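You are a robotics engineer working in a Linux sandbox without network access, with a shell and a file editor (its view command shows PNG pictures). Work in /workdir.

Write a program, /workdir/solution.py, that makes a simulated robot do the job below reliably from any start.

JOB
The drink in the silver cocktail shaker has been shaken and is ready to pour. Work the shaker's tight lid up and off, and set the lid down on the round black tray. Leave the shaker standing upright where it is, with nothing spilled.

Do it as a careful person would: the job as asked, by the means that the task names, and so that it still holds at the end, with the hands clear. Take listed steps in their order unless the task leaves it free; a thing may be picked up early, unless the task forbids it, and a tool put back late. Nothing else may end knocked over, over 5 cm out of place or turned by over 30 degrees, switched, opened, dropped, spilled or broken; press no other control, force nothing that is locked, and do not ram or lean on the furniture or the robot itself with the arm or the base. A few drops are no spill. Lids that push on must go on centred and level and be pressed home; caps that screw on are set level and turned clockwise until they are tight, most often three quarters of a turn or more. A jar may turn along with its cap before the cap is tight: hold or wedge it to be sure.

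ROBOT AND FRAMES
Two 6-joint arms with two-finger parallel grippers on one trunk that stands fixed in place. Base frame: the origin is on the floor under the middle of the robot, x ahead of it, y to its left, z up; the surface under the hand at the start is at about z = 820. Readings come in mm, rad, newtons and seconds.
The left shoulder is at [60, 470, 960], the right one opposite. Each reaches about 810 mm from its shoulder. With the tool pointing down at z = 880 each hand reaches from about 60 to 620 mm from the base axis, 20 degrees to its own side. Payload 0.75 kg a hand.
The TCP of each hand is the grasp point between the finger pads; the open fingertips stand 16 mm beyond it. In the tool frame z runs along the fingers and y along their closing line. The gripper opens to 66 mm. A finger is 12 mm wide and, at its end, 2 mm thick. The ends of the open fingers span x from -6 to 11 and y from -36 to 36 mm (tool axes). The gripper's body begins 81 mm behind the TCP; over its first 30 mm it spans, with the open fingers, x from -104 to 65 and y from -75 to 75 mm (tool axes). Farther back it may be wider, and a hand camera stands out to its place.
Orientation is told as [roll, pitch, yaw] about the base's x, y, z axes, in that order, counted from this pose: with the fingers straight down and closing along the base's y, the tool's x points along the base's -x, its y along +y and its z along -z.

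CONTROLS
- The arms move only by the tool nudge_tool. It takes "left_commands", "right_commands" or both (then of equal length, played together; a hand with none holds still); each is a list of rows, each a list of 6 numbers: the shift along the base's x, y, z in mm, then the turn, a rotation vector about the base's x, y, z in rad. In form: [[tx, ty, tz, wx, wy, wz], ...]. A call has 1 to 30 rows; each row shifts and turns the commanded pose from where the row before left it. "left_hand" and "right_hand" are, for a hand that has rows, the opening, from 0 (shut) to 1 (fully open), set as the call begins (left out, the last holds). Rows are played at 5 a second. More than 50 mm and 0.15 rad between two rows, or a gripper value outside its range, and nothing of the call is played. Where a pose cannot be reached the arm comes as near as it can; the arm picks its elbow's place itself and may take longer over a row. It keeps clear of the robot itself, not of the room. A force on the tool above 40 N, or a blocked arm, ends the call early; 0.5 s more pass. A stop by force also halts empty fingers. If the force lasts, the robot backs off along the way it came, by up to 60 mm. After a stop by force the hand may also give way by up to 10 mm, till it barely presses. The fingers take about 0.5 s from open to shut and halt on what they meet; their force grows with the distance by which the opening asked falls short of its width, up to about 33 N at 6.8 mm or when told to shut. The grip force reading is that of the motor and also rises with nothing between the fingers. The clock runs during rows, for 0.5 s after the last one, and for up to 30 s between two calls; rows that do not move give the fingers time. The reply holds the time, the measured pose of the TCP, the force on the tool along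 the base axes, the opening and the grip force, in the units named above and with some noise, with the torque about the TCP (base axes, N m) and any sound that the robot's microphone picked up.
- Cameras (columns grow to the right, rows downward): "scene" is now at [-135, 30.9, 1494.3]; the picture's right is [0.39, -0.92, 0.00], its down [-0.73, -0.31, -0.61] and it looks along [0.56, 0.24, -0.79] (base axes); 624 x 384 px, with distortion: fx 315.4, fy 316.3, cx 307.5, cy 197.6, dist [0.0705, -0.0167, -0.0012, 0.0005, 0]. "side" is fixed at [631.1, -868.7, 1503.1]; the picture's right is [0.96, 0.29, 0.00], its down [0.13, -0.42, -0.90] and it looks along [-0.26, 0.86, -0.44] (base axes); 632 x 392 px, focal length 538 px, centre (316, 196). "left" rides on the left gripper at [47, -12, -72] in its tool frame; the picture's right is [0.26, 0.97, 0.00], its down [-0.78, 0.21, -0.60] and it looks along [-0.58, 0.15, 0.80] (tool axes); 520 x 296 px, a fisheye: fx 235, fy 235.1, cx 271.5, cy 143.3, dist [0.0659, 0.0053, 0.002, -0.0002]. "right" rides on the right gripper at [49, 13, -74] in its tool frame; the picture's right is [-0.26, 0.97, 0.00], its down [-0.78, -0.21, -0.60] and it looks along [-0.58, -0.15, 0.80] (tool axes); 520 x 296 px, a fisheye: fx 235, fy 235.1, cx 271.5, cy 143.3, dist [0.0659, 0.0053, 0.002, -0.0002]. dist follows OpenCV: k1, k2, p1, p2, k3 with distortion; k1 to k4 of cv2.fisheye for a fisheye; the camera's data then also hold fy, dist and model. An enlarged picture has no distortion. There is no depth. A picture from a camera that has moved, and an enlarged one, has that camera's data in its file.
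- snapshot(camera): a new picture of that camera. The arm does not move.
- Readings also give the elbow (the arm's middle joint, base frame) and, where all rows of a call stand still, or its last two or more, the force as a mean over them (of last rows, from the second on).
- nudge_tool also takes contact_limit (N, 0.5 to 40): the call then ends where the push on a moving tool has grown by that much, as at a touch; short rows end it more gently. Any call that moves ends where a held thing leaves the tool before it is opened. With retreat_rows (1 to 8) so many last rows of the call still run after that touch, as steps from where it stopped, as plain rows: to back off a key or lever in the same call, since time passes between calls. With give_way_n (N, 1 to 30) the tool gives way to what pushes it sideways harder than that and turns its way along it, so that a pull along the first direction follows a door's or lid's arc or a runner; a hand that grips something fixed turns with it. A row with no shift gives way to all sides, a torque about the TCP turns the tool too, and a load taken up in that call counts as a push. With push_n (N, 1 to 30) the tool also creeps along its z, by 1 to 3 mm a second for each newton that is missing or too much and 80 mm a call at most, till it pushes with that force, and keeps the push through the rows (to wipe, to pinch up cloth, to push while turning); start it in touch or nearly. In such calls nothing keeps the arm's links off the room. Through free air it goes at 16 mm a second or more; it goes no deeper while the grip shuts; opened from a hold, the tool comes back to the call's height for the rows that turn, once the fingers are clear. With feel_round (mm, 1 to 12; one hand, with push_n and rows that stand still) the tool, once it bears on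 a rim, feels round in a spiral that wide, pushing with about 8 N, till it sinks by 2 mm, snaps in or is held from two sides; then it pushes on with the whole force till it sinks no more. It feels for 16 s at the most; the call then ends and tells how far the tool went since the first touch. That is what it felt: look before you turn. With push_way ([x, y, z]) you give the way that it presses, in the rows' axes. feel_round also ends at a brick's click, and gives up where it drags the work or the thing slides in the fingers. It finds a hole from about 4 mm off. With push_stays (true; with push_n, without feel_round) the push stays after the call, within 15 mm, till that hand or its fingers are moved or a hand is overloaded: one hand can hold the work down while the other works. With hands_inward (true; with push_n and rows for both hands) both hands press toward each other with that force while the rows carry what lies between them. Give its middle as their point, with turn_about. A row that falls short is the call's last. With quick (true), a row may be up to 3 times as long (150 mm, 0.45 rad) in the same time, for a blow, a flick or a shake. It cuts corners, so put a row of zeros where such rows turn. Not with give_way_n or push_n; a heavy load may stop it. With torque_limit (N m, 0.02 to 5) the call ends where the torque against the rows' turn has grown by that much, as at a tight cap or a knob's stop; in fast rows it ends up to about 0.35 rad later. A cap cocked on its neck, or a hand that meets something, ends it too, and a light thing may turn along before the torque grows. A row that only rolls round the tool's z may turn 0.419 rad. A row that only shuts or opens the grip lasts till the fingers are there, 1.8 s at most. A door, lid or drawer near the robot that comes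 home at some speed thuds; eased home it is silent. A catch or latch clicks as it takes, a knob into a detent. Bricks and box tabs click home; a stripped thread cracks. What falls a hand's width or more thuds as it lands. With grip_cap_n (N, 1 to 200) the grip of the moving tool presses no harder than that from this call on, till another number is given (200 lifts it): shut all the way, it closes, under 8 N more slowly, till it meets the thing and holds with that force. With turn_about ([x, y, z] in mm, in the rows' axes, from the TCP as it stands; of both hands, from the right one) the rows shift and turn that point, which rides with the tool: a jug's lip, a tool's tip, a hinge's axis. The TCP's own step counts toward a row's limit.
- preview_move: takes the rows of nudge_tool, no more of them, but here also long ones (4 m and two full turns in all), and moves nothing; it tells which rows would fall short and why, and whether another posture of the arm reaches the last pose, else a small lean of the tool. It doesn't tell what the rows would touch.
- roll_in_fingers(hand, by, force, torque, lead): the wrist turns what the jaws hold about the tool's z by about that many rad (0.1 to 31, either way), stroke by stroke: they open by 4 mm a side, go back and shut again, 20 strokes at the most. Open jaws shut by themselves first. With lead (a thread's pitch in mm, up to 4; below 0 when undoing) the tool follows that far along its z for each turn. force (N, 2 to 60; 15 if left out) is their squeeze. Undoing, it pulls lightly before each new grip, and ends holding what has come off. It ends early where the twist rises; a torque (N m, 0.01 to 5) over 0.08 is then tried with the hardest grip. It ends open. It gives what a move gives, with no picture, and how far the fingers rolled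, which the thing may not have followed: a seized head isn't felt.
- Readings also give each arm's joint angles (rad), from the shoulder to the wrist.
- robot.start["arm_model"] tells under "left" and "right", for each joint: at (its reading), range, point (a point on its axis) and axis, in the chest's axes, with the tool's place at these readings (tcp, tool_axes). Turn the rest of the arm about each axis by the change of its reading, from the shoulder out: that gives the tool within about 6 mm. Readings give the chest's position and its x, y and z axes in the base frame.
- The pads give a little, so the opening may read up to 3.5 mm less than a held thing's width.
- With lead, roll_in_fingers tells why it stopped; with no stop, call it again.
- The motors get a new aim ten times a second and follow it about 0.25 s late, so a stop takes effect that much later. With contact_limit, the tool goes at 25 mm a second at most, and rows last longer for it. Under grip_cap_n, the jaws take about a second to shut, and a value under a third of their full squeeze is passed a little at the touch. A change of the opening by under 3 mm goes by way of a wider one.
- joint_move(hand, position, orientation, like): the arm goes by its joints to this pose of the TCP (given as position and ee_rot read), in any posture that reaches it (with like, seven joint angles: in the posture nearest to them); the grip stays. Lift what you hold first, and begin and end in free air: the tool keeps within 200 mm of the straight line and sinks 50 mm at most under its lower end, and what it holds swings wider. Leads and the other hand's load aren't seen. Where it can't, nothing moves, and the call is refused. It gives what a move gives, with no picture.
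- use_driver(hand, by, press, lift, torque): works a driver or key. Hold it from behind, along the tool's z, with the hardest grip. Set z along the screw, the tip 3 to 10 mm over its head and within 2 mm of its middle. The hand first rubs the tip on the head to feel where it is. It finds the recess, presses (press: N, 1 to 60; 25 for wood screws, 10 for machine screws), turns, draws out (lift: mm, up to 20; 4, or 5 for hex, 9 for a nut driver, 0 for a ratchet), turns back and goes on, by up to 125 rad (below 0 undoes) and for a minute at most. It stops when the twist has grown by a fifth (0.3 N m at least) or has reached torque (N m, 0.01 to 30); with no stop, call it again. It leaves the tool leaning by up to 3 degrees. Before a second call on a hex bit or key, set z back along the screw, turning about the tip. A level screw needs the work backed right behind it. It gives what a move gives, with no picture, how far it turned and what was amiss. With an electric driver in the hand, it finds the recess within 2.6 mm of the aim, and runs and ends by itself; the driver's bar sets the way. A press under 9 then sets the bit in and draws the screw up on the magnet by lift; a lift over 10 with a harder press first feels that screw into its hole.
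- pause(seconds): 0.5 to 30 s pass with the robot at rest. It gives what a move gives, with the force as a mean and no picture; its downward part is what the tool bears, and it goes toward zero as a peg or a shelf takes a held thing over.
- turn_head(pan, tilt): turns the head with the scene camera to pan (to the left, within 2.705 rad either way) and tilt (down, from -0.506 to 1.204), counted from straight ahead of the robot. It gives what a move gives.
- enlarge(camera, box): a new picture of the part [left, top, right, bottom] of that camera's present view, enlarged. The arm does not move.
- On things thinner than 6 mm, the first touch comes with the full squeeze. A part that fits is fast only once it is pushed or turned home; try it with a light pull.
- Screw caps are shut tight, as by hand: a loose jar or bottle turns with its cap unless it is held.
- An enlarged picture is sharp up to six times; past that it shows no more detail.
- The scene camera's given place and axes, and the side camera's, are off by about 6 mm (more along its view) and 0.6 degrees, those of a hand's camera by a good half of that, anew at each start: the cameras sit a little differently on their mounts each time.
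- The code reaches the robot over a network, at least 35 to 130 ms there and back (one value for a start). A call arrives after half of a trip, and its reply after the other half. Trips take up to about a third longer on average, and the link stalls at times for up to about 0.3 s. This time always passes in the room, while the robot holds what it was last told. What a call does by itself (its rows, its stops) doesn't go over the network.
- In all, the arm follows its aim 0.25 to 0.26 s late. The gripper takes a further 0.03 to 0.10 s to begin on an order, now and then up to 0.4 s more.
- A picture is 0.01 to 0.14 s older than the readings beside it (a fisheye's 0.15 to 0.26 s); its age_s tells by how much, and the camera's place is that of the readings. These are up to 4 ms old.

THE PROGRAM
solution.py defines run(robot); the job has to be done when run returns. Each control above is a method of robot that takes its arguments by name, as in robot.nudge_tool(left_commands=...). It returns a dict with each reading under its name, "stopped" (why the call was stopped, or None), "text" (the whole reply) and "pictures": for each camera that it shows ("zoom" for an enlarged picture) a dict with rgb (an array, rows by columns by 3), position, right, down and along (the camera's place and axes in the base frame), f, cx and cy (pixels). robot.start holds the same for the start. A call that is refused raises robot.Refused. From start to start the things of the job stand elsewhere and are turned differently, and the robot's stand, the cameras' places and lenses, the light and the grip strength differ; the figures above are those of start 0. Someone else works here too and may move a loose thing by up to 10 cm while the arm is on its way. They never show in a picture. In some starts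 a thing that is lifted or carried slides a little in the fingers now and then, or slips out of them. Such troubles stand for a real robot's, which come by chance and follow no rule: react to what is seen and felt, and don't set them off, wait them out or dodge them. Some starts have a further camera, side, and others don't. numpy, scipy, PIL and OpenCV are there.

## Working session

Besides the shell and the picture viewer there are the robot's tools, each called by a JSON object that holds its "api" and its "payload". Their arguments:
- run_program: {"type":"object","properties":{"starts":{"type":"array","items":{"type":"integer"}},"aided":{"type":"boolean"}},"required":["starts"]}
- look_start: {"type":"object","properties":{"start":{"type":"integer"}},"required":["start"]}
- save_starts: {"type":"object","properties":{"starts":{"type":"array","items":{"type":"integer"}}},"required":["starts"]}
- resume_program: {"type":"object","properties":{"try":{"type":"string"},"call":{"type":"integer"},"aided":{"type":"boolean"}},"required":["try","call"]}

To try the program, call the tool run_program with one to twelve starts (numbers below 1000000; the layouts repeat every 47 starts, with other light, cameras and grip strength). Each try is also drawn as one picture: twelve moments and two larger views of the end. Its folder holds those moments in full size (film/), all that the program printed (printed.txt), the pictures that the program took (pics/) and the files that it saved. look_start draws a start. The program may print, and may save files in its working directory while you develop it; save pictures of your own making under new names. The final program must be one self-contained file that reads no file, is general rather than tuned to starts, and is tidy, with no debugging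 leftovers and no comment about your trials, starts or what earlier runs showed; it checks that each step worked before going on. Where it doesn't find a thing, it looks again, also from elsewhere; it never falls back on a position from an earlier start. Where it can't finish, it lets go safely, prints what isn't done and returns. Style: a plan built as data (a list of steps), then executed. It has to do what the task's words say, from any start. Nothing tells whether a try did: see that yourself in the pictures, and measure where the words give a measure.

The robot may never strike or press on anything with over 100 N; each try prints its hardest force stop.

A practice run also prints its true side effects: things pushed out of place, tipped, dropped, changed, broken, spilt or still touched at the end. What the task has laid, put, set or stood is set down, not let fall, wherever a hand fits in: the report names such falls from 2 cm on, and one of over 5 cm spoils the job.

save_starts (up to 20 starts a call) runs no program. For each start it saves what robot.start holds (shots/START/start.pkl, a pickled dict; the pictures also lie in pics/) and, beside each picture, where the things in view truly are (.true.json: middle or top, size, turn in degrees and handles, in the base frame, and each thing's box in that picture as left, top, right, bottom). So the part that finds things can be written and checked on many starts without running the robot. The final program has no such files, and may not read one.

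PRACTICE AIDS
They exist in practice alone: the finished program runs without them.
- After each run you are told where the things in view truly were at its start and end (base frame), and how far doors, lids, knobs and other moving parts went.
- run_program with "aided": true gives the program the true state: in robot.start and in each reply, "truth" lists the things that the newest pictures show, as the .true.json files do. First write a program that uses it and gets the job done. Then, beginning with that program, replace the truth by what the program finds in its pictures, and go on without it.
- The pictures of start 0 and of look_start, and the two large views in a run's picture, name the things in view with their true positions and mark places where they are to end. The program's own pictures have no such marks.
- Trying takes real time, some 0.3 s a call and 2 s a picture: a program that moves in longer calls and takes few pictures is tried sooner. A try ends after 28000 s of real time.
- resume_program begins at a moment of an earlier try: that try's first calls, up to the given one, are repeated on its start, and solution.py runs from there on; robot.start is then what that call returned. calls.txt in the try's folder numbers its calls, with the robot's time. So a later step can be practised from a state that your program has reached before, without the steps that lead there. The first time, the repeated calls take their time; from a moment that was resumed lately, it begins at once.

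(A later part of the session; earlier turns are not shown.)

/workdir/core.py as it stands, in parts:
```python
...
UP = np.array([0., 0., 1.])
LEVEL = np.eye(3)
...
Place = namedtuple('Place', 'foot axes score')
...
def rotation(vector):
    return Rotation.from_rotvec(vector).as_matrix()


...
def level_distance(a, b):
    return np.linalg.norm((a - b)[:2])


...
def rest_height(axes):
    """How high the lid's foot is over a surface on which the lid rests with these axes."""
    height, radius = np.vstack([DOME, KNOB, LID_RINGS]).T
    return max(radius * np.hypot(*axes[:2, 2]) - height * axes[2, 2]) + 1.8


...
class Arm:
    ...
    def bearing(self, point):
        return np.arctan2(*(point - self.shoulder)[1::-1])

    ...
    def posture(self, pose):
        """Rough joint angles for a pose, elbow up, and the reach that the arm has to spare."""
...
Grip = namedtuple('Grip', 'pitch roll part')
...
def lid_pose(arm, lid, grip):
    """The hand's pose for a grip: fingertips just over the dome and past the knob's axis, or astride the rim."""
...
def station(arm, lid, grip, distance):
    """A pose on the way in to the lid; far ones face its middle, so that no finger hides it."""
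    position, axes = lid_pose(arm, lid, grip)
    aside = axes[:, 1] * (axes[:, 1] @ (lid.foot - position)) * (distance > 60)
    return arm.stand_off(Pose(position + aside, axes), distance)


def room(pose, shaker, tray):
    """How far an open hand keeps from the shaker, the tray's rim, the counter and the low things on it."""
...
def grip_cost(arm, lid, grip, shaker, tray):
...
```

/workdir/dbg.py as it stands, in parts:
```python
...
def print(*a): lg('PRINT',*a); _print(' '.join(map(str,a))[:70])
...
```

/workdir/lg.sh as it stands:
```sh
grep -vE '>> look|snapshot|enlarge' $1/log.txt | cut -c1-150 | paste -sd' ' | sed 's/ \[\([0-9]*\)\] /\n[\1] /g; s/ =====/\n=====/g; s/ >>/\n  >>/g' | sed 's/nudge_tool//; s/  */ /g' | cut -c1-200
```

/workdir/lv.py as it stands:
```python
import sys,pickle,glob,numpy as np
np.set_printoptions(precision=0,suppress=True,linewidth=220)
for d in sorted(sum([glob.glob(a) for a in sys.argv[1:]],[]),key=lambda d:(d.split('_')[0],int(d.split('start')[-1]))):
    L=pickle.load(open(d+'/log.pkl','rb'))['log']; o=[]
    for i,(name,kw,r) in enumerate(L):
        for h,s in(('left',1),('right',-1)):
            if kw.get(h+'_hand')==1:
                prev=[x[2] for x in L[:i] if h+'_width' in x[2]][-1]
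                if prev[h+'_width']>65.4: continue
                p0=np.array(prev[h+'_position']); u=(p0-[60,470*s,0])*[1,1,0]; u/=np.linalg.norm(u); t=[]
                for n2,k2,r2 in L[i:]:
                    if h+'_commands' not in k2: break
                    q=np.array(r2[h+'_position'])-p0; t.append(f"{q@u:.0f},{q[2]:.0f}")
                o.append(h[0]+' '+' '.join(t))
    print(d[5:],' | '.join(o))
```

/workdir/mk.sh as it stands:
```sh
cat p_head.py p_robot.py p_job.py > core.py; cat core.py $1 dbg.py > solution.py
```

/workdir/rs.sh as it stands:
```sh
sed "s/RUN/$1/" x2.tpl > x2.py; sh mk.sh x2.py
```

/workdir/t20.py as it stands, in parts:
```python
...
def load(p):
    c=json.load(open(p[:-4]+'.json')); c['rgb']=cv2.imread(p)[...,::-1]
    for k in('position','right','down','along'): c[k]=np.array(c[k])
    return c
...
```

```bash
cd /workdir && python summ.py 'runs/027_*'; python lv.py 'runs/027_*'; for s in 4 20 10; do echo == $s; sh lg.sh runs/027_start$s | grep -E "=====|PRINT|any|STOP|spots|grip " | cut -c1-220; done
```

```text
027_start4 S[383  34] [ 7.4 -6. ]t0 [ 8.8 -6.3]t0 [ 8.8 -6.3]t0 dyaw-10 lid-tray[ 12. -33.  21.]t120 pop[5] heard[(54, 'thud')]
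    fits 25 33 23 24 21 22 19 24 28 26 23 21 27 30 12 44 31 13 44 7 4 27 25 24 18 19 32 13 44 4 7 25 22 23 22 20 10 15 17 32 13 44 10 9
    ===== SETBACK in clear_shaker practice drop at 112
    ===== SETBACK in grip_lid the lid is not in the fingers
027_start10 S[430  -6] [ 4.4 -5.5]t0 [ 5.8 -5.6]t0 [ 4.2 -6.9]t0 dyaw-8 lid-tray[-86. -95.  21.]t121 pop[8] heard[(95, 'thud')]
    fits 22 31 14 20 22 20 19 20 29 27 24 22 23 22 13 28 23 23 24 29 34 16 38 28 16 40 8 4 24
        # stopped in row 3 (left hand): the held thing left the tool; the commanded pose is now the measured one
    ===== SETBACK in work_lid_off stopped in row 3 (left hand): the held thing left the tool; the commanded pose is now the measured one
    ===== SETBACK in clear_shaker practice drop at 101
027_start14 S[383  58] [ 4.  -4.6]t0 [ 5.4 -4.9]t0 [ 5.4 -4.9]t0 dyaw-3 lid-tray[ -28. -120.   21.]t122 pop[5] heard[(53, 'thud')]
    fits 24 28 15 22 23 20 20 21 28 26 23 25 20 27 14 43 33 15 45 7 6 19
    ===== SETBACK in clear_shaker practice drop at 132
027_start20 S[436 136] [ 1.6 -2.5]t0 [ 2.4 -2. ]t0 [ 3.3 -1.5]t0 dyaw-3 lid-tray[85. 28. 21.]t122 pop[5] heard[]
    fits 24 26 12 26 23 18 19 25 28 24 24 24 18 21 12 42 33 10 44 5 7 21 31 33 21 21 15 14 14 32 14 44 10 5
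    ===== SETBACK in clear_shaker practice drop at 39
        # stopped in row 3 (left hand): the held thing left the tool; the commanded pose is now the measured one
    ===== SETBACK in set_lid_down stopped in row 3 (left hand): the held thing left the tool; the commanded pose is now the measured one
027_start23 S[559 -79] [ 2.5 -3.3]t0 [ 4.1 -4.5]t0 [ 3.3 -3.9]t0 dyaw-5 lid-tray[13. 10. 20.]t0 pop[8] heard[(55, 'thud')]
    fits 25 30 16 25 21 21 17 23 29 29 20 19 16 19 16 46 36 15 47 4 5 30 29 27 26 22 27 21 29 34 15 46 27
    ===== SETBACK in clear_shaker practice drop at 115
027_start27 S[575 -29] [ 0.9 -2.1]t0 [ 2.3 -2. ]t0 [ 1.5 -1.3]t0 dyaw0 lid-tray[-6.  8. 20.]t0 pop[6] heard[(51, 'thud')]
    fits 28 30 15 29 21 20 22 25 27 25 22 17 14 16 14 47 35 14 46 4 5 27 25 24 18 19 28 27 31 35 15 46 29
    ===== SETBACK in clear_shaker practice drop at 125
027_start4 l -1,0 | r 1,0 2,3 -24,8 -92,50 | l -0,-0 -0,-0 -14,38 -52,130 | l -0,-0 -0,0 -12,40 -36,136
027_start10 l 0,1 4,10 -14,30 -80,88 | l -0,2 | r 0,0 2,4 -20,22 -88,63
027_start14 l 0,-0 | r -0,-0 1,1 -25,7 -92,53
027_start20 l -1,1 | r -0,-1 1,1 -27,-5 -95,41 | l 1,1 4,5 -9,46 -56,132
027_start23 l -0,-0 | r -0,0 1,3 -24,4 -92,41 | l 0,0 2,2 -22,21 -86,78
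027_start27 l -1,2 | r 0,0 1,2 -26,0 -94,41 | l -0,-0 1,1 -21,26 -86,88
== 4
===== stand_back
===== take_stock
===== face_lid
 >> grip 42.5 1 0 cost 0.02 lid [384.1 37.4 966.8] [ 4. -1. 100.]
===== face_shaker
===== hold_shaker
===== grip_lid
 >> grip 42.5 1 0 cost 0.03 lid [398.6 43.9 969.3] [ 7. 1. 100.]
===== work_lid_off
===== clear_shaker
===== SETBACK in clear_shaker practice drop at 112 PRINT Could not clear the shaker: practice drop at 112
===== stand_back
===== take_stock
===== release_shaker
===== stand_back
===== take_stock
===== find_loose_lid
 >> spots [array([355., 135., 850.])]
 >> any 0.268 [350.9 143.6 847. ] tilt 175.0 head -72.0
 >> any 0.238 [333.5 159.3 862. ] tilt 97.0 head 140.0
 >> any 0.2 [366.5 131.5 850.4] tilt 103.0 head -46.0
===== face_lid
 >> grip 80.0 -1 -1 cost 0.22 lid [350.2 145.8 871.9] [ 3. -9. -100.]
===== grip_lid
===== SETBACK in grip_lid the lid is not in the fingers PRINT Could not grip the lid: the lid is not in the fingers
===== stand_back
===== take_stock
===== find_loose_lid
 >> spots [array([345., 130., 850.])]
 >> any 0.252 [348.7 135.3 843.2] tilt 120.0 head -114.0
 >> any 0.252 [348.7 135.2 843. ] tilt 120.0 head -114.0
 >> any 0.25 [347.9 135.9 844.8] tilt 120.0 head -114.0
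===== face_lid
 >> grip 80.0 1 -1 cost 1.29 lid [357.3 155.2 855.7] [-35. -79. -50.]
===== grip_lid
===== lift_lid
===== clear_shaker
===== carry_lid
===== set_lid_down
===== stand_back
===== take_stock
===== find_loose_lid
 >> spots [array([470., 325., 850.])] PRINT Done: the lid rests on the tray and the shaker stands open.
== 20
===== stand_back
===== take_stock
===== face_lid
 >> grip 42.5 1 0 cost 0.02 lid [434.2 150.6 986.6] [ 2. -1. 100.]
===== face_shaker
===== hold_shaker
===== grip_lid
 >> grip 40.0 1 0 cost 0.02 lid [440.5 132.6 977.3] [ -3. -1. 100.]
===== work_lid_off
===== clear_shaker
===== SETBACK in clear_shaker practice drop at 39 PRINT Could not clear the shaker: practice drop at 39
===== stand_back
===== take_stock
===== release_shaker
===== stand_back
===== take_stock
===== find_loose_lid
 >> spots [array([450., 310., 850.])]
 >> any 0.224 [438.8 285.4 850.7] tilt 130.0 head -52.0
 >> any 0.222 [438.4 300.4 853.6] tilt 140.0 head 14.0
 >> any 0.217 [438.9 299.9 853.6] tilt 139.0 head 12.0
===== face_lid
 >> grip 65.0 1 -1 cost 0.65 lid [426.9 300.4 866.9] [ 47. -60. -65.]
===== grip_lid
===== lift_lid
===== clear_shaker
===== carry_lid
===== set_lid_down
[124] t=207.2 STOP=stopped in row 3 (left hand): the held thing left the tool; the commanded pose is now the measured one l c[ 0. 0. -5.] p[509.4 390.5 846.3] F[-6.2 1. -2.8] w0.0 g24.2 q[ 0. 25. -23.
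===== SETBACK in set_lid_down stopped in row 3 (left hand): the held thing left the tool; the commanded pose is now the measured one PRINT Could not set the lid down: stopped in row 3 (left hand): the
===== stand_back
===== take_stock
===== find_loose_lid
 >> spots [array([590., 430., 850.])] PRINT Done: the lid rests on the tray and the shaker stands open.
== 10
===== stand_back
===== take_stock
===== face_lid
 >> grip 40.0 1 0 cost 0.03 lid [426.7 -3.1 976.7] [ 3. 0. 100.]
===== face_shaker
===== hold_shaker
===== grip_lid
 >> grip 40.0 1 0 cost 0.01 lid [437.8 -8.2 977.4] [ -2. -1. 100.]
===== work_lid_off
[59] t=87.0 STOP=stopped in row 3 (left hand): the held thing left the tool; the commanded pose is now the measured one r c[ 5.9 6.6 23.6] p[450.3 -24.7 847. ] F[1. 2.5 2.5] w62.3 g21.4 q[ 0. -28. 4.]
===== SETBACK in work_lid_off stopped in row 3 (left hand): the held thing left the tool; the commanded pose is now the measured one PRINT Could not work the lid off: stopped in row 3 (left hand): the
===== stand_back
===== take_stock
===== face_lid
 >> grip 42.5 1 0 cost 0.05 lid [433.8 -2.8 980.4] [ -3. -10. 99.]
===== grip_lid
 >> grip 42.5 1 0 cost 0.04 lid [435.8 -9.2 981.4] [ -9. -11. 99.]
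===== work_lid_off
===== clear_shaker
===== SETBACK in clear_shaker practice drop at 101 PRINT Could not clear the shaker: practice drop at 101
===== stand_back
===== take_stock
===== release_shaker
===== stand_back
===== take_stock
===== find_loose_lid
 >> spots [array([410., 200., 850.])]
 >> any 0.243 [417.2 199.4 857. ] tilt 123.0 head -93.0
 >> any 0.243 [417.1 199.5 857. ] tilt 123.0 head -93.0
 >> any 0.196 [430.8 217.5 856.9] tilt 116.0 head 20.0 PRINT Done: the lid rests on the tray and the shaker stands open.
```

```bash
cd /workdir && cat x2.tpl; sh rs.sh 018_start14; python -c "import solution"; sed -n 78,86p runs/018_start14/calls.txt
```

```text
import json as _js,glob as _gl
_init=Job.__init__
def _i(s,robot):
    _init(s,robot)
    f=sorted(_gl.glob('/workdir/runs/RUN/pics/*_scene.png'))[2]
    c=_js.load(open(f[:-3]+'json')); c['rgb']=cv2.imread(f)[...,::-1]
    s.eyes.earlier=(Eyes.HEAD_POSES[0],c); s.in_hand=Place(np.zeros(3),LEVEL,0)
Job.__init__=_i
ROUNDS=4
78 107.5 s nudge_tool
79 108.5 s nudge_tool
80 110.3 s nudge_tool
81 111.9 s nudge_tool
82 114.2 s joint_move
83 116.1 s joint_move
84 116.2 s snapshot
85 118.2 s snapshot
86 121.2 s enlarge
```

{"api": "resume_program", "payload": {"try": "018_start14", "call": 83, "aided": true}}

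```text
start 14: the program ran to its end; ended at 292 s after 56 calls; force stops 0; side effects: none; picture: runs/028_start14/film.png
truly, at the start (base frame, mm): cocktail shaker middle [383.0, 58.0, 903.0], turned 8.0 degrees; round tray middle [573.0, 359.0, 832.0], turned -12.0 degrees; shaker lid middle [383.0, 58.0, 1005.0], turned 8.0 degrees; cocktail cherry middle [629.0, -84.0, 833.0], turned -40.0 degrees; cocktail cherry middle [629.0, -152.0, 833.0], turned 60.0 degrees; shot glass middle [635.0, 21.0, 850.0], turned -90.0 degrees
truly, at the end (base frame, mm): cocktail shaker middle [393.0, 64.0, 903.0], turned 1.0 degrees; round tray middle [573.0, 359.0, 832.0], turned -12.0 degrees; shaker lid middle [462.0, 131.0, 849.0], turned -96.0 degrees; shot glass middle [635.0, 101.0, 850.0], turned -90.0 degrees; shot glass middle [635.0, 21.0, 850.0], turned -90.0 degrees; bar spoon middle [605.0, -440.0, 824.0], turned -88.0 degrees; muddler middle [665.0, -420.0, 834.0], turned -93.0 degrees; cocktail cherry middle [629.0, -84.0, 833.0], turned -40.0 degrees; cocktail cherry middle [661.0, -50.0, 833.0], turned -90.0 degrees; jigger middle [630.0, -685.0, 864.0], turned -90.0 degrees
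truly, parts that move: right glass cupboard door turns from 0 (shut) to 108 (open) degrees: 0 at the start, 0 to 0 on the way, 0 at the end
Could not go to the lid: the lid lies where the hand cannot take it
Could not go to the lid: the lid lies where the hand cannot take it
Could not go to the lid: the lid lies where the hand cannot take it
Could not go to the lid: the lid lies where the hand cannot take it
Not done: the lid was not seen resting on the tray.
```

```bash
cd /workdir && sh lg.sh runs/028_start14 | grep -E "=====|PRINT|any|STOP|spots|grip " | cut -c1-220 | head -30; ls runs/028_start14/*.jpg | head -20
```

```text
===== stand_back
===== take_stock
===== find_loose_lid
 >> spots [array([420., 145., 850.])]
 >> any 0.177 [478.2 114.6 832.1] tilt 121.0 head 76.0
 >> any 0.164 [460.2 128.4 847.3] tilt 121.0 head 77.0
 >> any 0.128 [462.7 109.6 862.3] tilt 44.0 head 75.0
 >> any 0.216 [456.8 133.7 855.4] tilt 119.0 head 78.0
 >> any 0.187 [475.4 127.2 833. ] tilt 113.0 head 91.0
 >> any 0.142 [464.3 108.3 860.7] tilt 41.0 head 69.0
===== face_lid
===== SETBACK in face_lid the lid lies where the hand cannot take it PRINT Could not go to the lid: the lid lies where the hand cannot take it
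===== stand_back
===== take_stock
===== find_loose_lid
 >> spots [array([420., 145., 850.])]
 >> any 0.257 [456. 134.1 854.9] tilt 121.0 head 76.0
 >> any 0.256 [455.8 134.2 855.2] tilt 121.0 head 76.0
 >> any 0.121 [479.2 123.1 830.3] tilt 30.0 head -13.0
===== face_lid
===== SETBACK in face_lid the lid lies where the hand cannot take it PRINT Could not go to the lid: the lid lies where the hand cannot take it
===== stand_back
===== take_stock
===== find_loose_lid
 >> spots [array([420., 145., 850.])]
 >> any 0.233 [455.7 134.5 855.4] tilt 121.0 head 76.0
 >> any 0.232 [455.3 134.7 855.7] tilt 121.0 head 76.0
 >> any 0.132 [480.2 115.1 824.5] tilt 34.0 head -33.0
===== face_lid
===== SETBACK in face_lid the lid lies where the hand cannot take it PRINT Could not go to the lid: the lid lies where the hand cannot take it
runs/028_start14/fit004_01.jpg
runs/028_start14/fit005_02.jpg
runs/028_start14/fit005_03.jpg
runs/028_start14/fit006_04.jpg
runs/028_start14/fit007_05.jpg
runs/028_start14/fit012_06.jpg
runs/028_start14/fit017_07.jpg
runs/028_start14/fit022_08.jpg
runs/028_start14/fit023_09.jpg
runs/028_start14/fit023_10.jpg
runs/028_start14/fit024_11.jpg
runs/028_start14/fit025_12.jpg
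runs/028_start14/fit030_13.jpg
runs/028_start14/fit035_14.jpg
runs/028_start14/fit036_15.jpg
runs/028_start14/fit036_16.jpg
runs/028_start14/fit037_17.jpg
runs/028_start14/fit038_18.jpg
runs/028_start14/fit043_19.jpg
runs/028_start14/fit048_20.jpg
```

View /workdir/runs/028_start14/film.png

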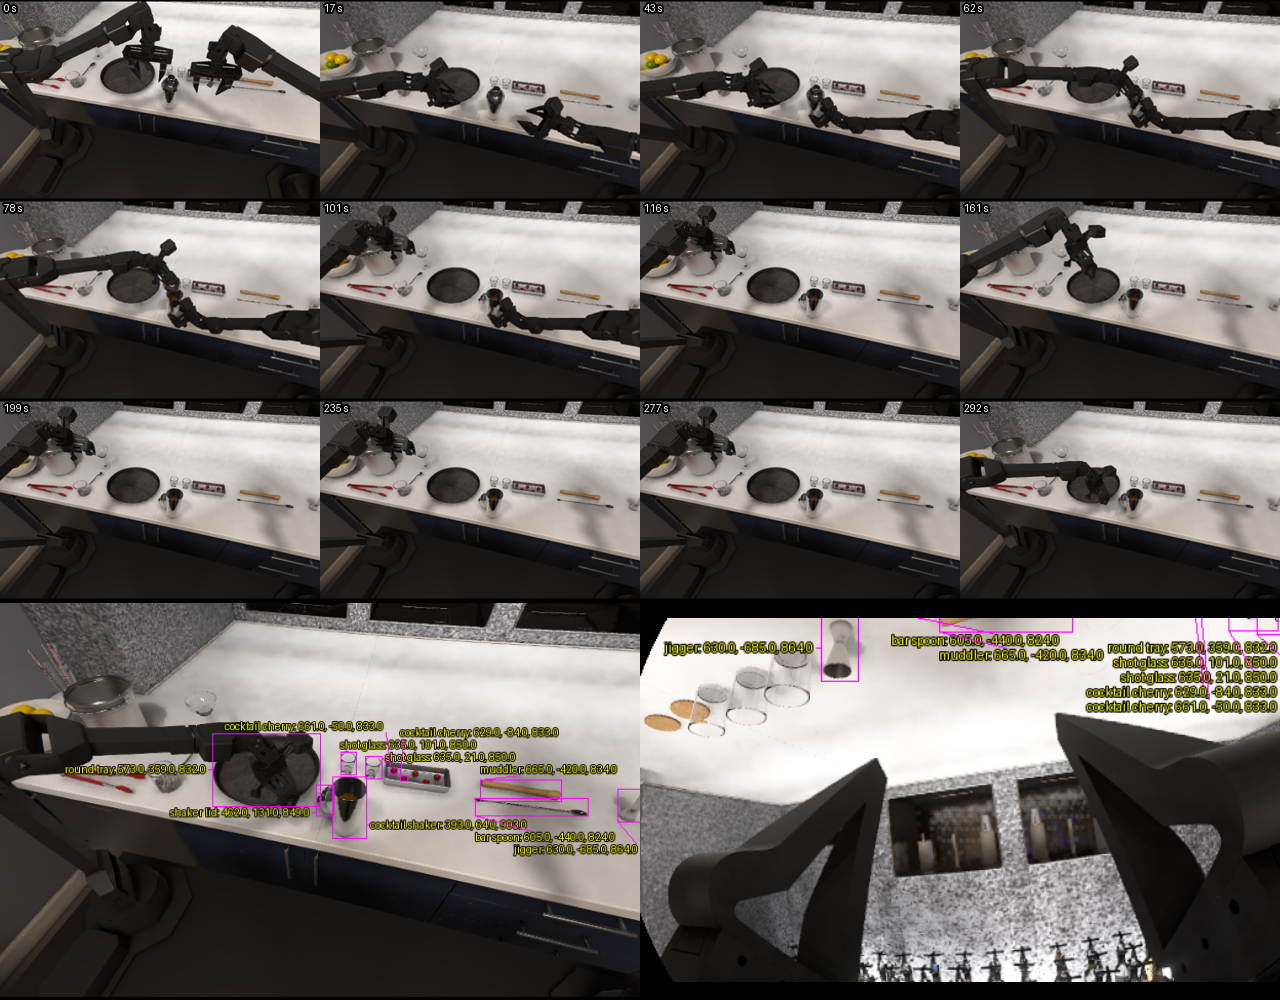

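```bash
cd /workdir && cat > t22.py <<'E'
from core import *
import pickle,glob,json
from multiprocessing import Pool
np.set_printoptions(precision=1,suppress=True,linewidth=200)
class L: 
    aims={}
    def pose(s,h): return None
arm=Arm(L(),'left')
def lid(m,tilt,head,floor=820):
    A=rotation(UP*np.radians(head))@rotation([0,np.radians(tilt),0]); f=np.r_[m[:2],0]-A[:,2]*25; f[2]=floor+rest_height(A)-1.8; return Place(f,A,0)
def best(l,sh,tr,n=1):
    gs=[Grip(p,r,k) for p in np.radians(np.arange(15,106,5 if n==1 else 2.5)) for r in(1,-1) for k in(0,1,-1)]
    return sorted((grip_cost(arm,l,g,sh,tr),g) for g in gs)[:n]
if __name__=='__main__':
    sh=Place(np.array([393,64,820.]),LEVEL,0); tr=Place(np.array([573,359,820.]),LEVEL,0); l=lid(np.array([458,133.]),121,76)
    for c,g in best(l,sh,tr,12):
        print(round(c,2),np.degrees(g.pitch).round(),g.roll,g.part,[round(room(station(arm,l,g,d),sh,tr)) for d in(0,45,80,140,200)],[round(arm.posture(station(arm,l,g,d))[1]) for d in(0,45,80,140,200)],np.degrees(arm.posture(lid_pose(arm,l,g))[0][5:]))
    lay=[]
    for f in sorted(glob.glob('shots/*/pics/*scene.true.json')):
        T={t['name']:t for t in (lambda j:j if isinstance(j,list) else j['things'])(json.load(open(f)))}
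        if 'cocktail shaker' in T and 'round tray' in T: lay.append([np.r_[T[k]['centre'][:2],820.] for k in('cocktail shaker','round tray')])
    print(len(lay))
    def one(i):
        rng=np.random.default_rng(i); S,T=lay[i%len(lay)]
        while 1:
            m=S+(T-S)*rng.uniform(.1,.6)+np.r_[rng.normal(size=2)*55,0]
            if level_distance(m,S)>90 and level_distance(m,T)>205: break
        h=rng.uniform(-180,180); l=lid(m,121,h); c,g=best(l,Place(S,LEVEL,0),Place(T,LEVEL,0))[0]
        return c,(h-np.degrees(arm.bearing(m))+180)%360-180,level_distance(m,S),level_distance(m,arm.shoulder),g.part
    R=np.array(Pool(2).map(one,range(300))); pickle.dump(R,open('mc.pkl','wb'))
    print([(t,(R[:,0]>t).mean().round(2)) for t in(3,5,8,12,20)])
    for a in range(-180,180,30):
        k=(R[:,1]>=a)&(R[:,1]<a+30); print(a,k.sum(),(R[k,0]>8).mean().round(2),np.median(R[k,0]).round(1))
    for a in range(90,300,30):
        k=(R[:,2]>=a)&(R[:,2]<a+30); print('d',a,k.sum(),(R[k,0]>8).mean().round(2))
E
sh mk.sh; time python t22.py
```

```text
12.23 38.0 -1 0 [-14, 3, 16, 31, 53] [255, 292, 320, 371, 410] [-16.  -51.3]
12.74 35.0 -1 0 [-20, -5, 7, 27, 39] [260, 299, 328, 375, 424] [-20.4 -51.2]
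12.74 40.0 -1 0 [-10, 11, 25, 43, 58] [248, 285, 311, 361, 396] [-11.7 -51.3]
13.94 32.0 -1 0 [-25, -12, -2, 16, 25] [266, 305, 336, 384, 436] [-24.8 -51.3]
15.32 30.0 -1 0 [-31, -20, -5, 12, 20] [270, 311, 338, 387, 439] [-29.2 -51.3]
15.39 42.0 -1 0 [-14, 19, 28, 49, 57] [242, 277, 308, 349, 381] [ -7.4 -51.5]
16.67 45.0 -1 0 [-18, 20, 37, 49, 65] [235, 274, 299, 336, 365] [ -3.1 -51.7]
16.8 82.0 1 1 [-27, -3, -23, -12, 44] [127, 111, 63, 35, 3] [ 56.3 124.5]
17.23 28.0 -1 0 [-37, -23, -14, 1, 16] [274, 313, 344, 395, 442] [-33.6 -51.5]
17.5 48.0 -1 0 [-22, 16, 41, 48, 74] [227, 265, 288, 323, 349] [  1.2 -51.9]
19.1 25.0 -1 0 [-43, -30, -23, -3, 11] [278, 317, 349, 397, 445] [-38.  -51.7]
19.77 80.0 1 -1 [-42, -5, -23, -14, 42] [63, 50, 73, 47, 16] [ 64.9 120.8]
30
[(3, np.float64(0.37)), (5, np.float64(0.25)), (8, np.float64(0.17)), (12, np.float64(0.1)), (20, np.float64(0.02))]
-180 29 0.1 2.2
-150 25 0.2 3.2
-120 31 0.35 5.2
-90 23 0.0 1.4
-60 25 0.08 1.2
-30 17 0.0 0.7
0 26 0.08 0.7
30 20 0.1 1.2
60 32 0.12 1.4
90 33 0.42 5.1
120 14 0.36 4.4
150 25 0.08 2.5
d 90 114 0.27
d 120 81 0.14
d 150 60 0.05
d 180 29 0.14
d 210 10 0.1
d 240 3 0.0
d 270 3 0.0
real	1m28.003s
user	2m50.755s
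sys	0m0.144s
```

```bash
cd /workdir && sh lg.sh runs/027_start10 | sed -n '/===== work_lid_off/,/===== take_stock/p' | head -40 | cut -c1-330; cat pull.py; grep -A14 -m1 "===== work_lid_off" runs/027_start10/log.txt | head -5;
```

```text
===== work_lid_off
[50] t=76.0 r c[ -3.8 -5.4 -18.4] p[450.5 -23.6 850.7] F[-1.7 -3.7 7.3] w62.9 g23.0 q[ 0. -28. 3.]
[51] t=77.3 l c[-0.7 0.9 6. ] p[ 438.1 -4.8 1030.5] F[-6.1 10.4 -2.5] w32.3 g23.1 q[ 0. 29. -2.] r c[-0.5 -0.5 -2. ] p[450.8 -23.5 850.5] F[-3.7 -4. 12.4] w62.9 g22.9 q[ 0. -28. 3.]
[52] t=78.5 l c[-0.7 0.9 6. ] p[ 437.6 -4.4 1030.6] F[-3.6 7.4 -4.8] w32.3 g22.3 q[ 0. 29. -2.] r c[-0.5 -0.5 -2. ] p[450.7 -23.4 850.5] F[ 0.2 0.4 12.4] w62.9 g22.7 q[ 0. -28. 3.] T shaker[438.0, -5.
[53] t=79.7 l c[-0.7 0.9 6. ] p[ 436.5 -3.4 1030.9] F[-5.6 7.7 -7.8] w32.3 g22.9 q[ 0. 31. -2.] r c[-0.5 -0.5 -2. ] p[450.1 -23.4 849.7] F[-2.3 -2.2 10.4] w63.1 g22.6 q[ -0. -28. 4.] T shaker[437.0, -
[54] t=80.9 l c[-0.7 0.9 6. ] p[ 435.5 -2.8 1031. ] F[-5.6 7.5 -9.5] w32.3 g22.8 q[ 0. 32. -2.] r c[-0.5 -0.5 -2. ] p[449.9 -23.4 849.3] F[-2.3 0. 11.5] w63.1 g22.4 q[ -0. -28. 4.] T shaker[437.0, -4.
[55] t=82.2 l c[-0.7 0.9 6. ] p[ 434.8 -2. 1031.1] F[ -1.7 4.5 -10.5] w32.3 g22.8 q[ 0. 32. -2.] r c[-0.5 -0.5 -2. ] p[449.7 -23.3 849.2] F[ 0.9 2.9 14.8] w62.6 g21.5 q[ -0. -28. 4.] T shaker[436.0, -
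[56] t=83.4 l c[-0.7 0.9 6. ] p[ 433.8 -1.1 1031.2] F[ -3.5 4.8 -13.8] w32.3 g23.1 q[ 0. 34. -2.] r c[-0.5 -0.5 -2. ] p[449.3 -24. 846.9] F[ 3. 1.4 16.1] w62.8 g21.9 q[ -0. -28. 4.] T shaker[436.0, -3
[57] t=84.6 HEARD pop l c[-0.7 0.9 6. ] p[ 435.3 -3.4 1052.5] F[ 14.5 -17.3 2.6] w32.3 g22.9 q[ 0. 30. -2.] r c[0. 0. 0.] p[449.7 -24.5 846.7] F[ 1.4 0.6 17.2] w62.8 g21.5 q[ 0. -28. 4.] T shaker[436.
[58] t=85.8 l c[ 2.7 -1.6 23. ] p[ 436.5 -4.7 1072.4] F[-0.8 1.3 -9.6] w20.0 g0.0 q[ 0. 34. -2.] T shaker[436.0, -4.0, 903.0] y104.0 t2 er lid[433.0, -7.0, 1009.0] y115.0 t6
[59] t=87.0 STOP=stopped in row 3 (left hand): the held thing left the tool; the commanded pose is now the measured one r c[ 5.9 6.6 23.6] p[450.3 -24.7 847. ] F[1. 2.5 2.5] w62.3 g21.4 q[ 0. -28. 4.]
===== SETBACK in work_lid_off stopped in row 3 (left hand): the held thing left the tool; the commanded pose is now the measured one PRINT Could not work the lid off: stopped in row 3 (left hand): the
===== stand_back
[60] t=88.2 l c[ 1.3 -1.6 6. ] p[ 437.7 -5.9 1076.7] F[-3.1 3.2 -1. ] w0.0 g16.0 q[ 0. 34. -2.]
[61] t=90.2 l c[0. 0. 0.] p[ 437.9 -6.3 1077.5] F[-5.1 6.5 -5.3] w65.8 g0.0 q[ 0. 34. -2.] T shaker[437.0, -5.0, 904.0] y104.0 t1 er lid[434.0, -8.0, 1010.0] y115.0 t6
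[62] t=91.3 l c[ 2.9 -2.8 10.5] p[ 439.9 -8.9 1086.5] F[-7.4 9.5 -6.6] w65.8 g0.0 q[ 0. 34. -2.]
[63] t=93.5 l c[-14.8 19.3 27.7] p[ 429.4 5.1 1107.2] F[ 10.6 -15.8 3.3] w65.8 g0.0 q[ 0. 36. -2.]
[64] t=95.2 l c[-41.4 54.1 51. ] p[ 388.8 57.8 1164.6] F[ 9.6 -14.3 7.4] w65.8 g0.0 q[ 0. 42. -3.] T shaker[437.0, -5.0, 904.0] y104.0 t1 er lid[434.0, -9.0, 1010.0] y115.0 t6
===== take_stock
===== work_lid_off
[84] t=126.2 r c[-2.4 -2.9 -9.6] p[450.5 -25.4 846.8] F[0.6 0.9 3.3] w62.3 g21.6 q[ 0. -28. 4.] T shaker[438.0, -6.0, 903.0] y104.0 t1 er lid[434.0, -9.0, 1010.0] y115.0 t6
[85] t=127.7 l c[-0.7 0.9 6. ] p[ 432.9 -10.8 1035.2] F[-6.2 8.4 -1.4] w32.1 g23.1 q[-1. 35. -9.] r c[-0.5 -0.5 -2. ] p[450.2 -25.3 846.6] F[1.3 3.4 2.4] w62.4 g21.5 q[ -0. -28. 4.] T shaker[437.0, -6
[86] t=128.9 l c[-0.7 0.9 6. ] p[ 432.7 -10. 1034.8] F[-6.1 9.5 -5.5] w32.1 g23.3 q[-0. 35. -9.] r c[-0.5 -0.5 -2. ] p[450.1 -25.4 846.4] F[1.4 1.3 3.7] w62.8 g21.7 q[ -0. -27. 4.] T shaker[437.0, -6.
[87] t=130.1 l c[-0.7 0.9 6. ] p[ 432.7 -9. 1036.1] F[-4. 5.7 -6.9] w32.1 g22.6 q[-0. 36. -9.] r c[-0.5 -0.5 -2. ] p[450.1 -25.4 846.4] F[-0.4 -1.6 5.4] w62.8 g21.5 q[ -0. -27. 4.] T shaker[437.0, -6.
[88] t=131.4 l c[-0.7 0.9 6. ] p[ 432.4 -8.7 1039.4] F[-2.3 4.1 -8.8] w32.1 g22.9 q[-0. 37. -9.] r c[-0.5 -0.5 -2. ] p[450. -25.6 846.2] F[4. 2.8 5.4] w62.8 g21.0 q[ 0. -27. 4.] T shaker[438.0, -6.0, 
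[89] t=132.6 l c[-0.7 0.9 6. ] p[ 431.5 -8.5 1041.3] F[ -0.7 1.5 -10.1] w32.1 g22.8 q[-0. 38. -9.] r c[-0.5 -0.5 -2. ] p[450. -25.8 845.7] F[-0.4 -0.1 6.3] w62.8 g21.5 q[ 1. -27. 4.] T shaker[438.0, -
[90] t=133.8 l c[-0.7 0.9 6. ] p[ 431.4 -8.5 1046.5] F[ -0.1 1.2 -10.5] w32.1 g22.8 q[-0. 39. -9.] r c[-0.5 -0.5 -2. ] p[450. -25.8 845.7] F[3.9 3.4 7.7] w62.4 g21.1 q[ 1. -27. 4.] T shaker[438.0, -7.
[91] t=135.2 l c[ 2.1 -3. 34.3] p[ 433. -11. 1088.] F[-5.7 6.7 -9.7] w32.1 g23.2 q[-0. 46. -9.] T shaker[438.0, -7.0, 903.0] y103.0 t0 er lid[434.0, -9.0, 1062.0] y114.0 t5
[92] t=137.1 r c[ 6.3 6.6 26.3] p[450.1 -25.9 846. ] F[ 0.6 3.1 -0.8] w62.4 g20.9 q[ -0. -27. 4.] T shaker[438.0, -7.0, 903.0] y104.0 t0 er lid[434.0, -10.0, 1063.0] y114.0 t5
 >> fit 0.336 [ 435.6 -7.6 1061.1] d [ 0.3 -0.3 -0.2] tilt [-5.8 -3.7]
===== clear_shaker
[94] t=140.2 l c[21.2 98.6 0. ] p[ 454.3 83.4 1091.9] F[ 13.4 -15.1 4.9] w31.7 g23.1 q[ -0. 41. -15.] T shaker[438.0, -7.0, 903.0] y104.0 t0 er lid[456.0, 86.0, 1067.0] y118.0 t9
[95] t=142.1 HEARD thud l c[0. 0. 0.] p[ 454.5 84.1 1093.8] F[ 12.2 -12.9 5.2] w65.9 g0.1 q[ 0. 41. -15.] T shaker[438.0, -7.0, 903.0] y104.0 t0 er lid[416.0, 200.0, 853.0] y-100.0 t121
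[96] pause t=143.7 T shaker[438.0, -7.0, 903.0] y104.0 t0 er lid[419.0, 200.0, 853.0] y-90.0 t121
===== SETBACK in clear_shaker practice drop at 101 PRINT Could not clear the shaker: practice drop at 101
===== stand_back
[97] t=145.1 l c[ 3.5 -5.4 -16.3] p[ 455.2 83.9 1094.6] F[-3.3 5. 2. ] w65.9 g0.1 q[ 0. 41. -15.]
[98] t=146.7 l c[0. 0. 0.] p[ 455.2 83.8 1094.4] F[-3.7 4.1 2.2] w65.9 g0.1 q[ 0. 41. -15.]
[99] t=147.7 l c[ 2.3 -2. 6.6] p[ 456.4 82.6 1096.9] F[-10. 10. -3.9] w65.9 g0.1 q[ 0. 41. -15.]
[100] t=149.9 l c[-14.9 18.4 30.1] p[ 446.5 94.9 1112. ] F[ 6. -7.1 -2.4] w65.9 g0.0 q[ 0. 45. -15.]
import sys,pickle,glob,re,numpy as np
np.set_printoptions(precision=0,suppress=True,linewidth=220)
for d in sorted(sum([glob.glob(a) for a in sys.argv[1:]],[]),key=lambda d:(d.split('_')[0],int(d.split('start')[-1]))):
    L=pickle.load(open(d+'/log.pkl','rb'))['log']; txt=open(d+'/log.txt').read()
    n=0; secs=[]
    for l in txt.split('\n'):
        if l.startswith('===== ') and 'SETBACK' not in l: secs.append((l[6:],n))
        m=re.match(r'\[(\d+)\]',l)
        if m: n=int(m.group(1))
    for (nm,a),(_,b) in zip(secs,secs[1:]):
        if nm!='work_lid_off': continue
        r0=L[a-2][2]; S0=None; o=[]
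        for name,kw,r in L[a:b]:
            if name!='nudge_tool': continue
            u={h:(np.array(r[h+'_position'])-[60,470*s,0])*[1,1,0] for h,s in (('left',1),('right',-1))}; u={h:v/np.linalg.norm(v) for h,v in u.items()}
            S=[np.array(t['centre']) for t in r.get('truth',[]) if t['name']=='cocktail shaker']
            if S and S0 is None: S0=S[0]
            f=lambda h:f"{np.array(r[h+'_force'])@u[h]:.0f},{r[h+'_force'][2]:.0f}"
            o.append(f"{'L'*('left_commands' in kw)}{'R'*('right_commands' in kw)} {f('left')}|{f('right')}"+('!' if r['stopped'] else '')+('POP' if 'pop' in r.get('heard','') else '')+(f" s{np.linalg.norm((S[0]-S0)[:2]):.0f}/{S[0][2]-903:.0f}" if S else ''))
        print(d[5:],'g',round(r0['left_grasp_force']),'Rz0',r0['right_force'][2],'q6',np.degrees([r0['left_joint angles'][5],r0['right_joint angles'][5]]),'\n    '+'; '.join(o))
===== work_lid_off
[50] nudge_tool t=76.0
    r c[ -3.8  -5.4 -18.4] p[450.5 -23.6 850.7] F[-1.7 -3.7  7.3] w62.9 g23.0 q[  0. -28.   3.]
[51] nudge_tool t=77.3
    l c[-0.7  0.9  6. ] p[ 438.1   -4.8 1030.5] F[-6.1 10.4 -2.5] w32.3 g23.1 q[ 0. 29. -2.]
```

```bash
cd /workdir && sed -n '/===== work_lid_off/,/===== stand_back/p' runs/027_start10/log.txt | head -45 | cut -c1-200; python pull.py 'runs/027_*' | cut -c1-250
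```

```text
===== work_lid_off
[50] nudge_tool t=76.0
    r c[ -3.8  -5.4 -18.4] p[450.5 -23.6 850.7] F[-1.7 -3.7  7.3] w62.9 g23.0 q[  0. -28.   3.]
[51] nudge_tool t=77.3
    l c[-0.7  0.9  6. ] p[ 438.1   -4.8 1030.5] F[-6.1 10.4 -2.5] w32.3 g23.1 q[ 0. 29. -2.]
    r c[-0.5 -0.5 -2. ] p[450.8 -23.5 850.5] F[-3.7 -4.  12.4] w62.9 g22.9 q[  0. -28.   3.]
[52] nudge_tool t=78.5
    l c[-0.7  0.9  6. ] p[ 437.6   -4.4 1030.6] F[-3.6  7.4 -4.8] w32.3 g22.3 q[ 0. 29. -2.]
    r c[-0.5 -0.5 -2. ] p[450.7 -23.4 850.5] F[ 0.2  0.4 12.4] w62.9 g22.7 q[  0. -28.   3.]
    T shaker[438.0, -5.0, 903.0] y104.0 t0 er lid[437.0, -4.0, 1005.0] y104.0 t0
[53] nudge_tool t=79.7
    l c[-0.7  0.9  6. ] p[ 436.5   -3.4 1030.9] F[-5.6  7.7 -7.8] w32.3 g22.9 q[ 0. 31. -2.]
    r c[-0.5 -0.5 -2. ] p[450.1 -23.4 849.7] F[-2.3 -2.2 10.4] w63.1 g22.6 q[ -0. -28.   4.]
    T shaker[437.0, -4.0, 903.0] y104.0 t1 er lid[436.0, -3.0, 1005.0] y104.0 t1
[54] nudge_tool t=80.9
    l c[-0.7  0.9  6. ] p[ 435.5   -2.8 1031. ] F[-5.6  7.5 -9.5] w32.3 g22.8 q[ 0. 32. -2.]
    r c[-0.5 -0.5 -2. ] p[449.9 -23.4 849.3] F[-2.3  0.  11.5] w63.1 g22.4 q[ -0. -28.   4.]
    T shaker[437.0, -4.0, 903.0] y104.0 t1 er lid[435.0, -3.0, 1005.0] y104.0 t1
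[55] nudge_tool t=82.2
    l c[-0.7  0.9  6. ] p[ 434.8   -2.  1031.1] F[ -1.7   4.5 -10.5] w32.3 g22.8 q[ 0. 32. -2.]
    r c[-0.5 -0.5 -2. ] p[449.7 -23.3 849.2] F[ 0.9  2.9 14.8] w62.6 g21.5 q[ -0. -28.   4.]
    T shaker[436.0, -4.0, 903.0] y104.0 t1 er lid[434.0, -2.0, 1005.0] y104.0 t1
[56] nudge_tool t=83.4
    l c[-0.7  0.9  6. ] p[ 433.8   -1.1 1031.2] F[ -3.5   4.8 -13.8] w32.3 g23.1 q[ 0. 34. -2.]
    r c[-0.5 -0.5 -2. ] p[449.3 -24.  846.9] F[ 3.   1.4 16.1] w62.8 g21.9 q[ -0. -28.   4.]
    T shaker[436.0, -3.0, 904.0] y104.0 t2 er lid[433.0, -1.0, 1006.0] y105.0 t2
[57] nudge_tool t=84.6 HEARD pop
    l c[-0.7  0.9  6. ] p[ 435.3   -3.4 1052.5] F[ 14.5 -17.3   2.6] w32.3 g22.9 q[ 0. 30. -2.]
    r c[0. 0. 0.] p[449.7 -24.5 846.7] F[ 1.4  0.6 17.2] w62.8 g21.5 q[  0. -28.   4.]
    T shaker[436.0, -4.0, 903.0] y104.0 t2 er lid[436.0, -5.0, 1027.0] y104.0 t6
[58] nudge_tool t=85.8
    l c[ 2.7 -1.6 23. ] p[ 436.5   -4.7 1072.4] F[-0.8  1.3 -9.6] w20.0 g0.0 q[ 0. 34. -2.]
    T shaker[436.0, -4.0, 903.0] y104.0 t2 er lid[433.0, -7.0, 1009.0] y115.0 t6
[59] nudge_tool t=87.0 STOP=stopped in row 3 (left hand): the held thing left the tool; the commanded pose is now the measured one
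    r c[ 5.9  6.6 23.6] p[450.3 -24.7 847. ] F[1.  2.5 2.5] w62.3 g21.4 q[  0. -28.   4.]
    T shaker[437.0, -5.0, 903.0] y104.0 t1 er lid[434.0, -8.0, 1009.0] y115.0 t6
    # stopped in row 3 (left hand): the held thing left the tool; the commanded pose is now the measured one
===== SETBACK in work_lid_off stopped in row 3 (left hand): the held thing left the tool; the commanded pose is now the measured one
PRINT Could not work the lid off: stopped in row 3 (left hand): the held thing left the tool; the commanded pose is now the measured one
===== stand_back
===== work_lid_off
[84] nudge_tool t=126.2
    r c[-2.4 -2.9 -9.6] p[450.5 -25.4 846.8] F[0.6 0.9 3.3] w62.3 g21.6 q[  0. -28.   4.]
    T shaker[438.0, -6.0, 903.0] y104.0 t1 er lid[434.0, -9.0, 1010.0] y115.0 t6
[85] nudge_tool t=127.7
027_start4 g 29 Rz0 2.8 q6 [ 26. -26.] 
    R -11,0|-0,10 s0/0; LR -11,-6|-6,10 s0/0; LR -11,-8|1,12 s1/0; LR -6,-10|-5,13 s1/0; LR -0,-9|-2,13POP s0/0; LR -0,-10|1,15 s0/0; L -1,-10|2,14 s0/0; R 1,-9|-3,5 s0/0
027_start10 g 23 Rz0 3.7 q6 [ 28. -29.] 
    R -16,0|-4,7 s0/0; LR -12,-2|-5,12 s0/0; LR -8,-5|0,12 s0/0; LR -10,-8|-3,10 s1/0; LR -9,-10|-2,12 s1/0; LR -5,-10|3,15 s2/0; LR -6,-14|3,16 s3/1; LR 23,3|1,17POP s2/0; L -2,-10|3,16 s2/0; R 1,0|3,2! s1/0
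027_start10 g 23 Rz0 1.1 q6 [ 34. -28.] 
    R -10,0|1,3 s0/0; LR -10,-1|3,2 s1/0; LR -11,-6|2,4 s1/0; LR -7,-7|-1,5 s1/0; LR -5,-9|5,5 s0/0; LR -2,-10|-0,6 s1/0; LR -1,-10|5,8 s1/0; L -9,-10|5,8 s1/0; R -6,-8|3,-1 s1/0
027_start14 g 33 Rz0 3.7 q6 [ 25. -19.] 
    R -11,1|-3,10 s0/0; LR -10,-4|-1,10 s0/0; LR -7,-7|-3,13 s0/0; LR -6,-10|4,10 s1/0; LR 0,-10|5,13POP s0/0; LR 1,-10|-3,12 s0/0; L 2,-10|-3,13 s0/0; R 3,-9|5,4 s1/0
027_start20 g 33 Rz0 4.7 q6 [21. -6.] 
    R -10,0|-1,9 s0/0; LR -12,-6|-6,11 s0/0; LR -7,-8|2,12 s1/0; LR -6,-11|-1,11 s1/0; LR 2,-11|3,10POP s0/0; LR 1,-11|1,12 s0/0; L -1,-10|0,12 s0/0; R 4,-8|-19,8 s0/0
027_start23 g 33 Rz0 3.8 q6 [ 18. -27.] 
    R -12,0|1,9 s0/0; LR 4,2|-1,8 s0/0; LR 3,-1|-2,11 s0/0; LR -9,-5|0,11 s1/0; LR -0,-7|6,11 s1/0; LR 5,-7|-2,11 s2/0; LR -4,-11|2,14 s2/0; LR 36,2|9,10POP s2/0; L -14,-9|9,11 s2/0; R -10,-7|-1,7 s2/0
027_start27 g 27 Rz0 4.8 q6 [ 26. -15.] 
    R -23,-1|-4,9 s0/0; LR -15,-2|2,9 s0/0; LR -10,-2|2,10 s0/0; LR -16,-7|1,11 s1/0; LR -17,-8|4,10 s1/0; LR -8,-8|-1,11POP s1/0; LR -7,-10|5,9 s1/0; L -26,-8|6,10 s1/0; R -17,-5|6,6 s1/0
```

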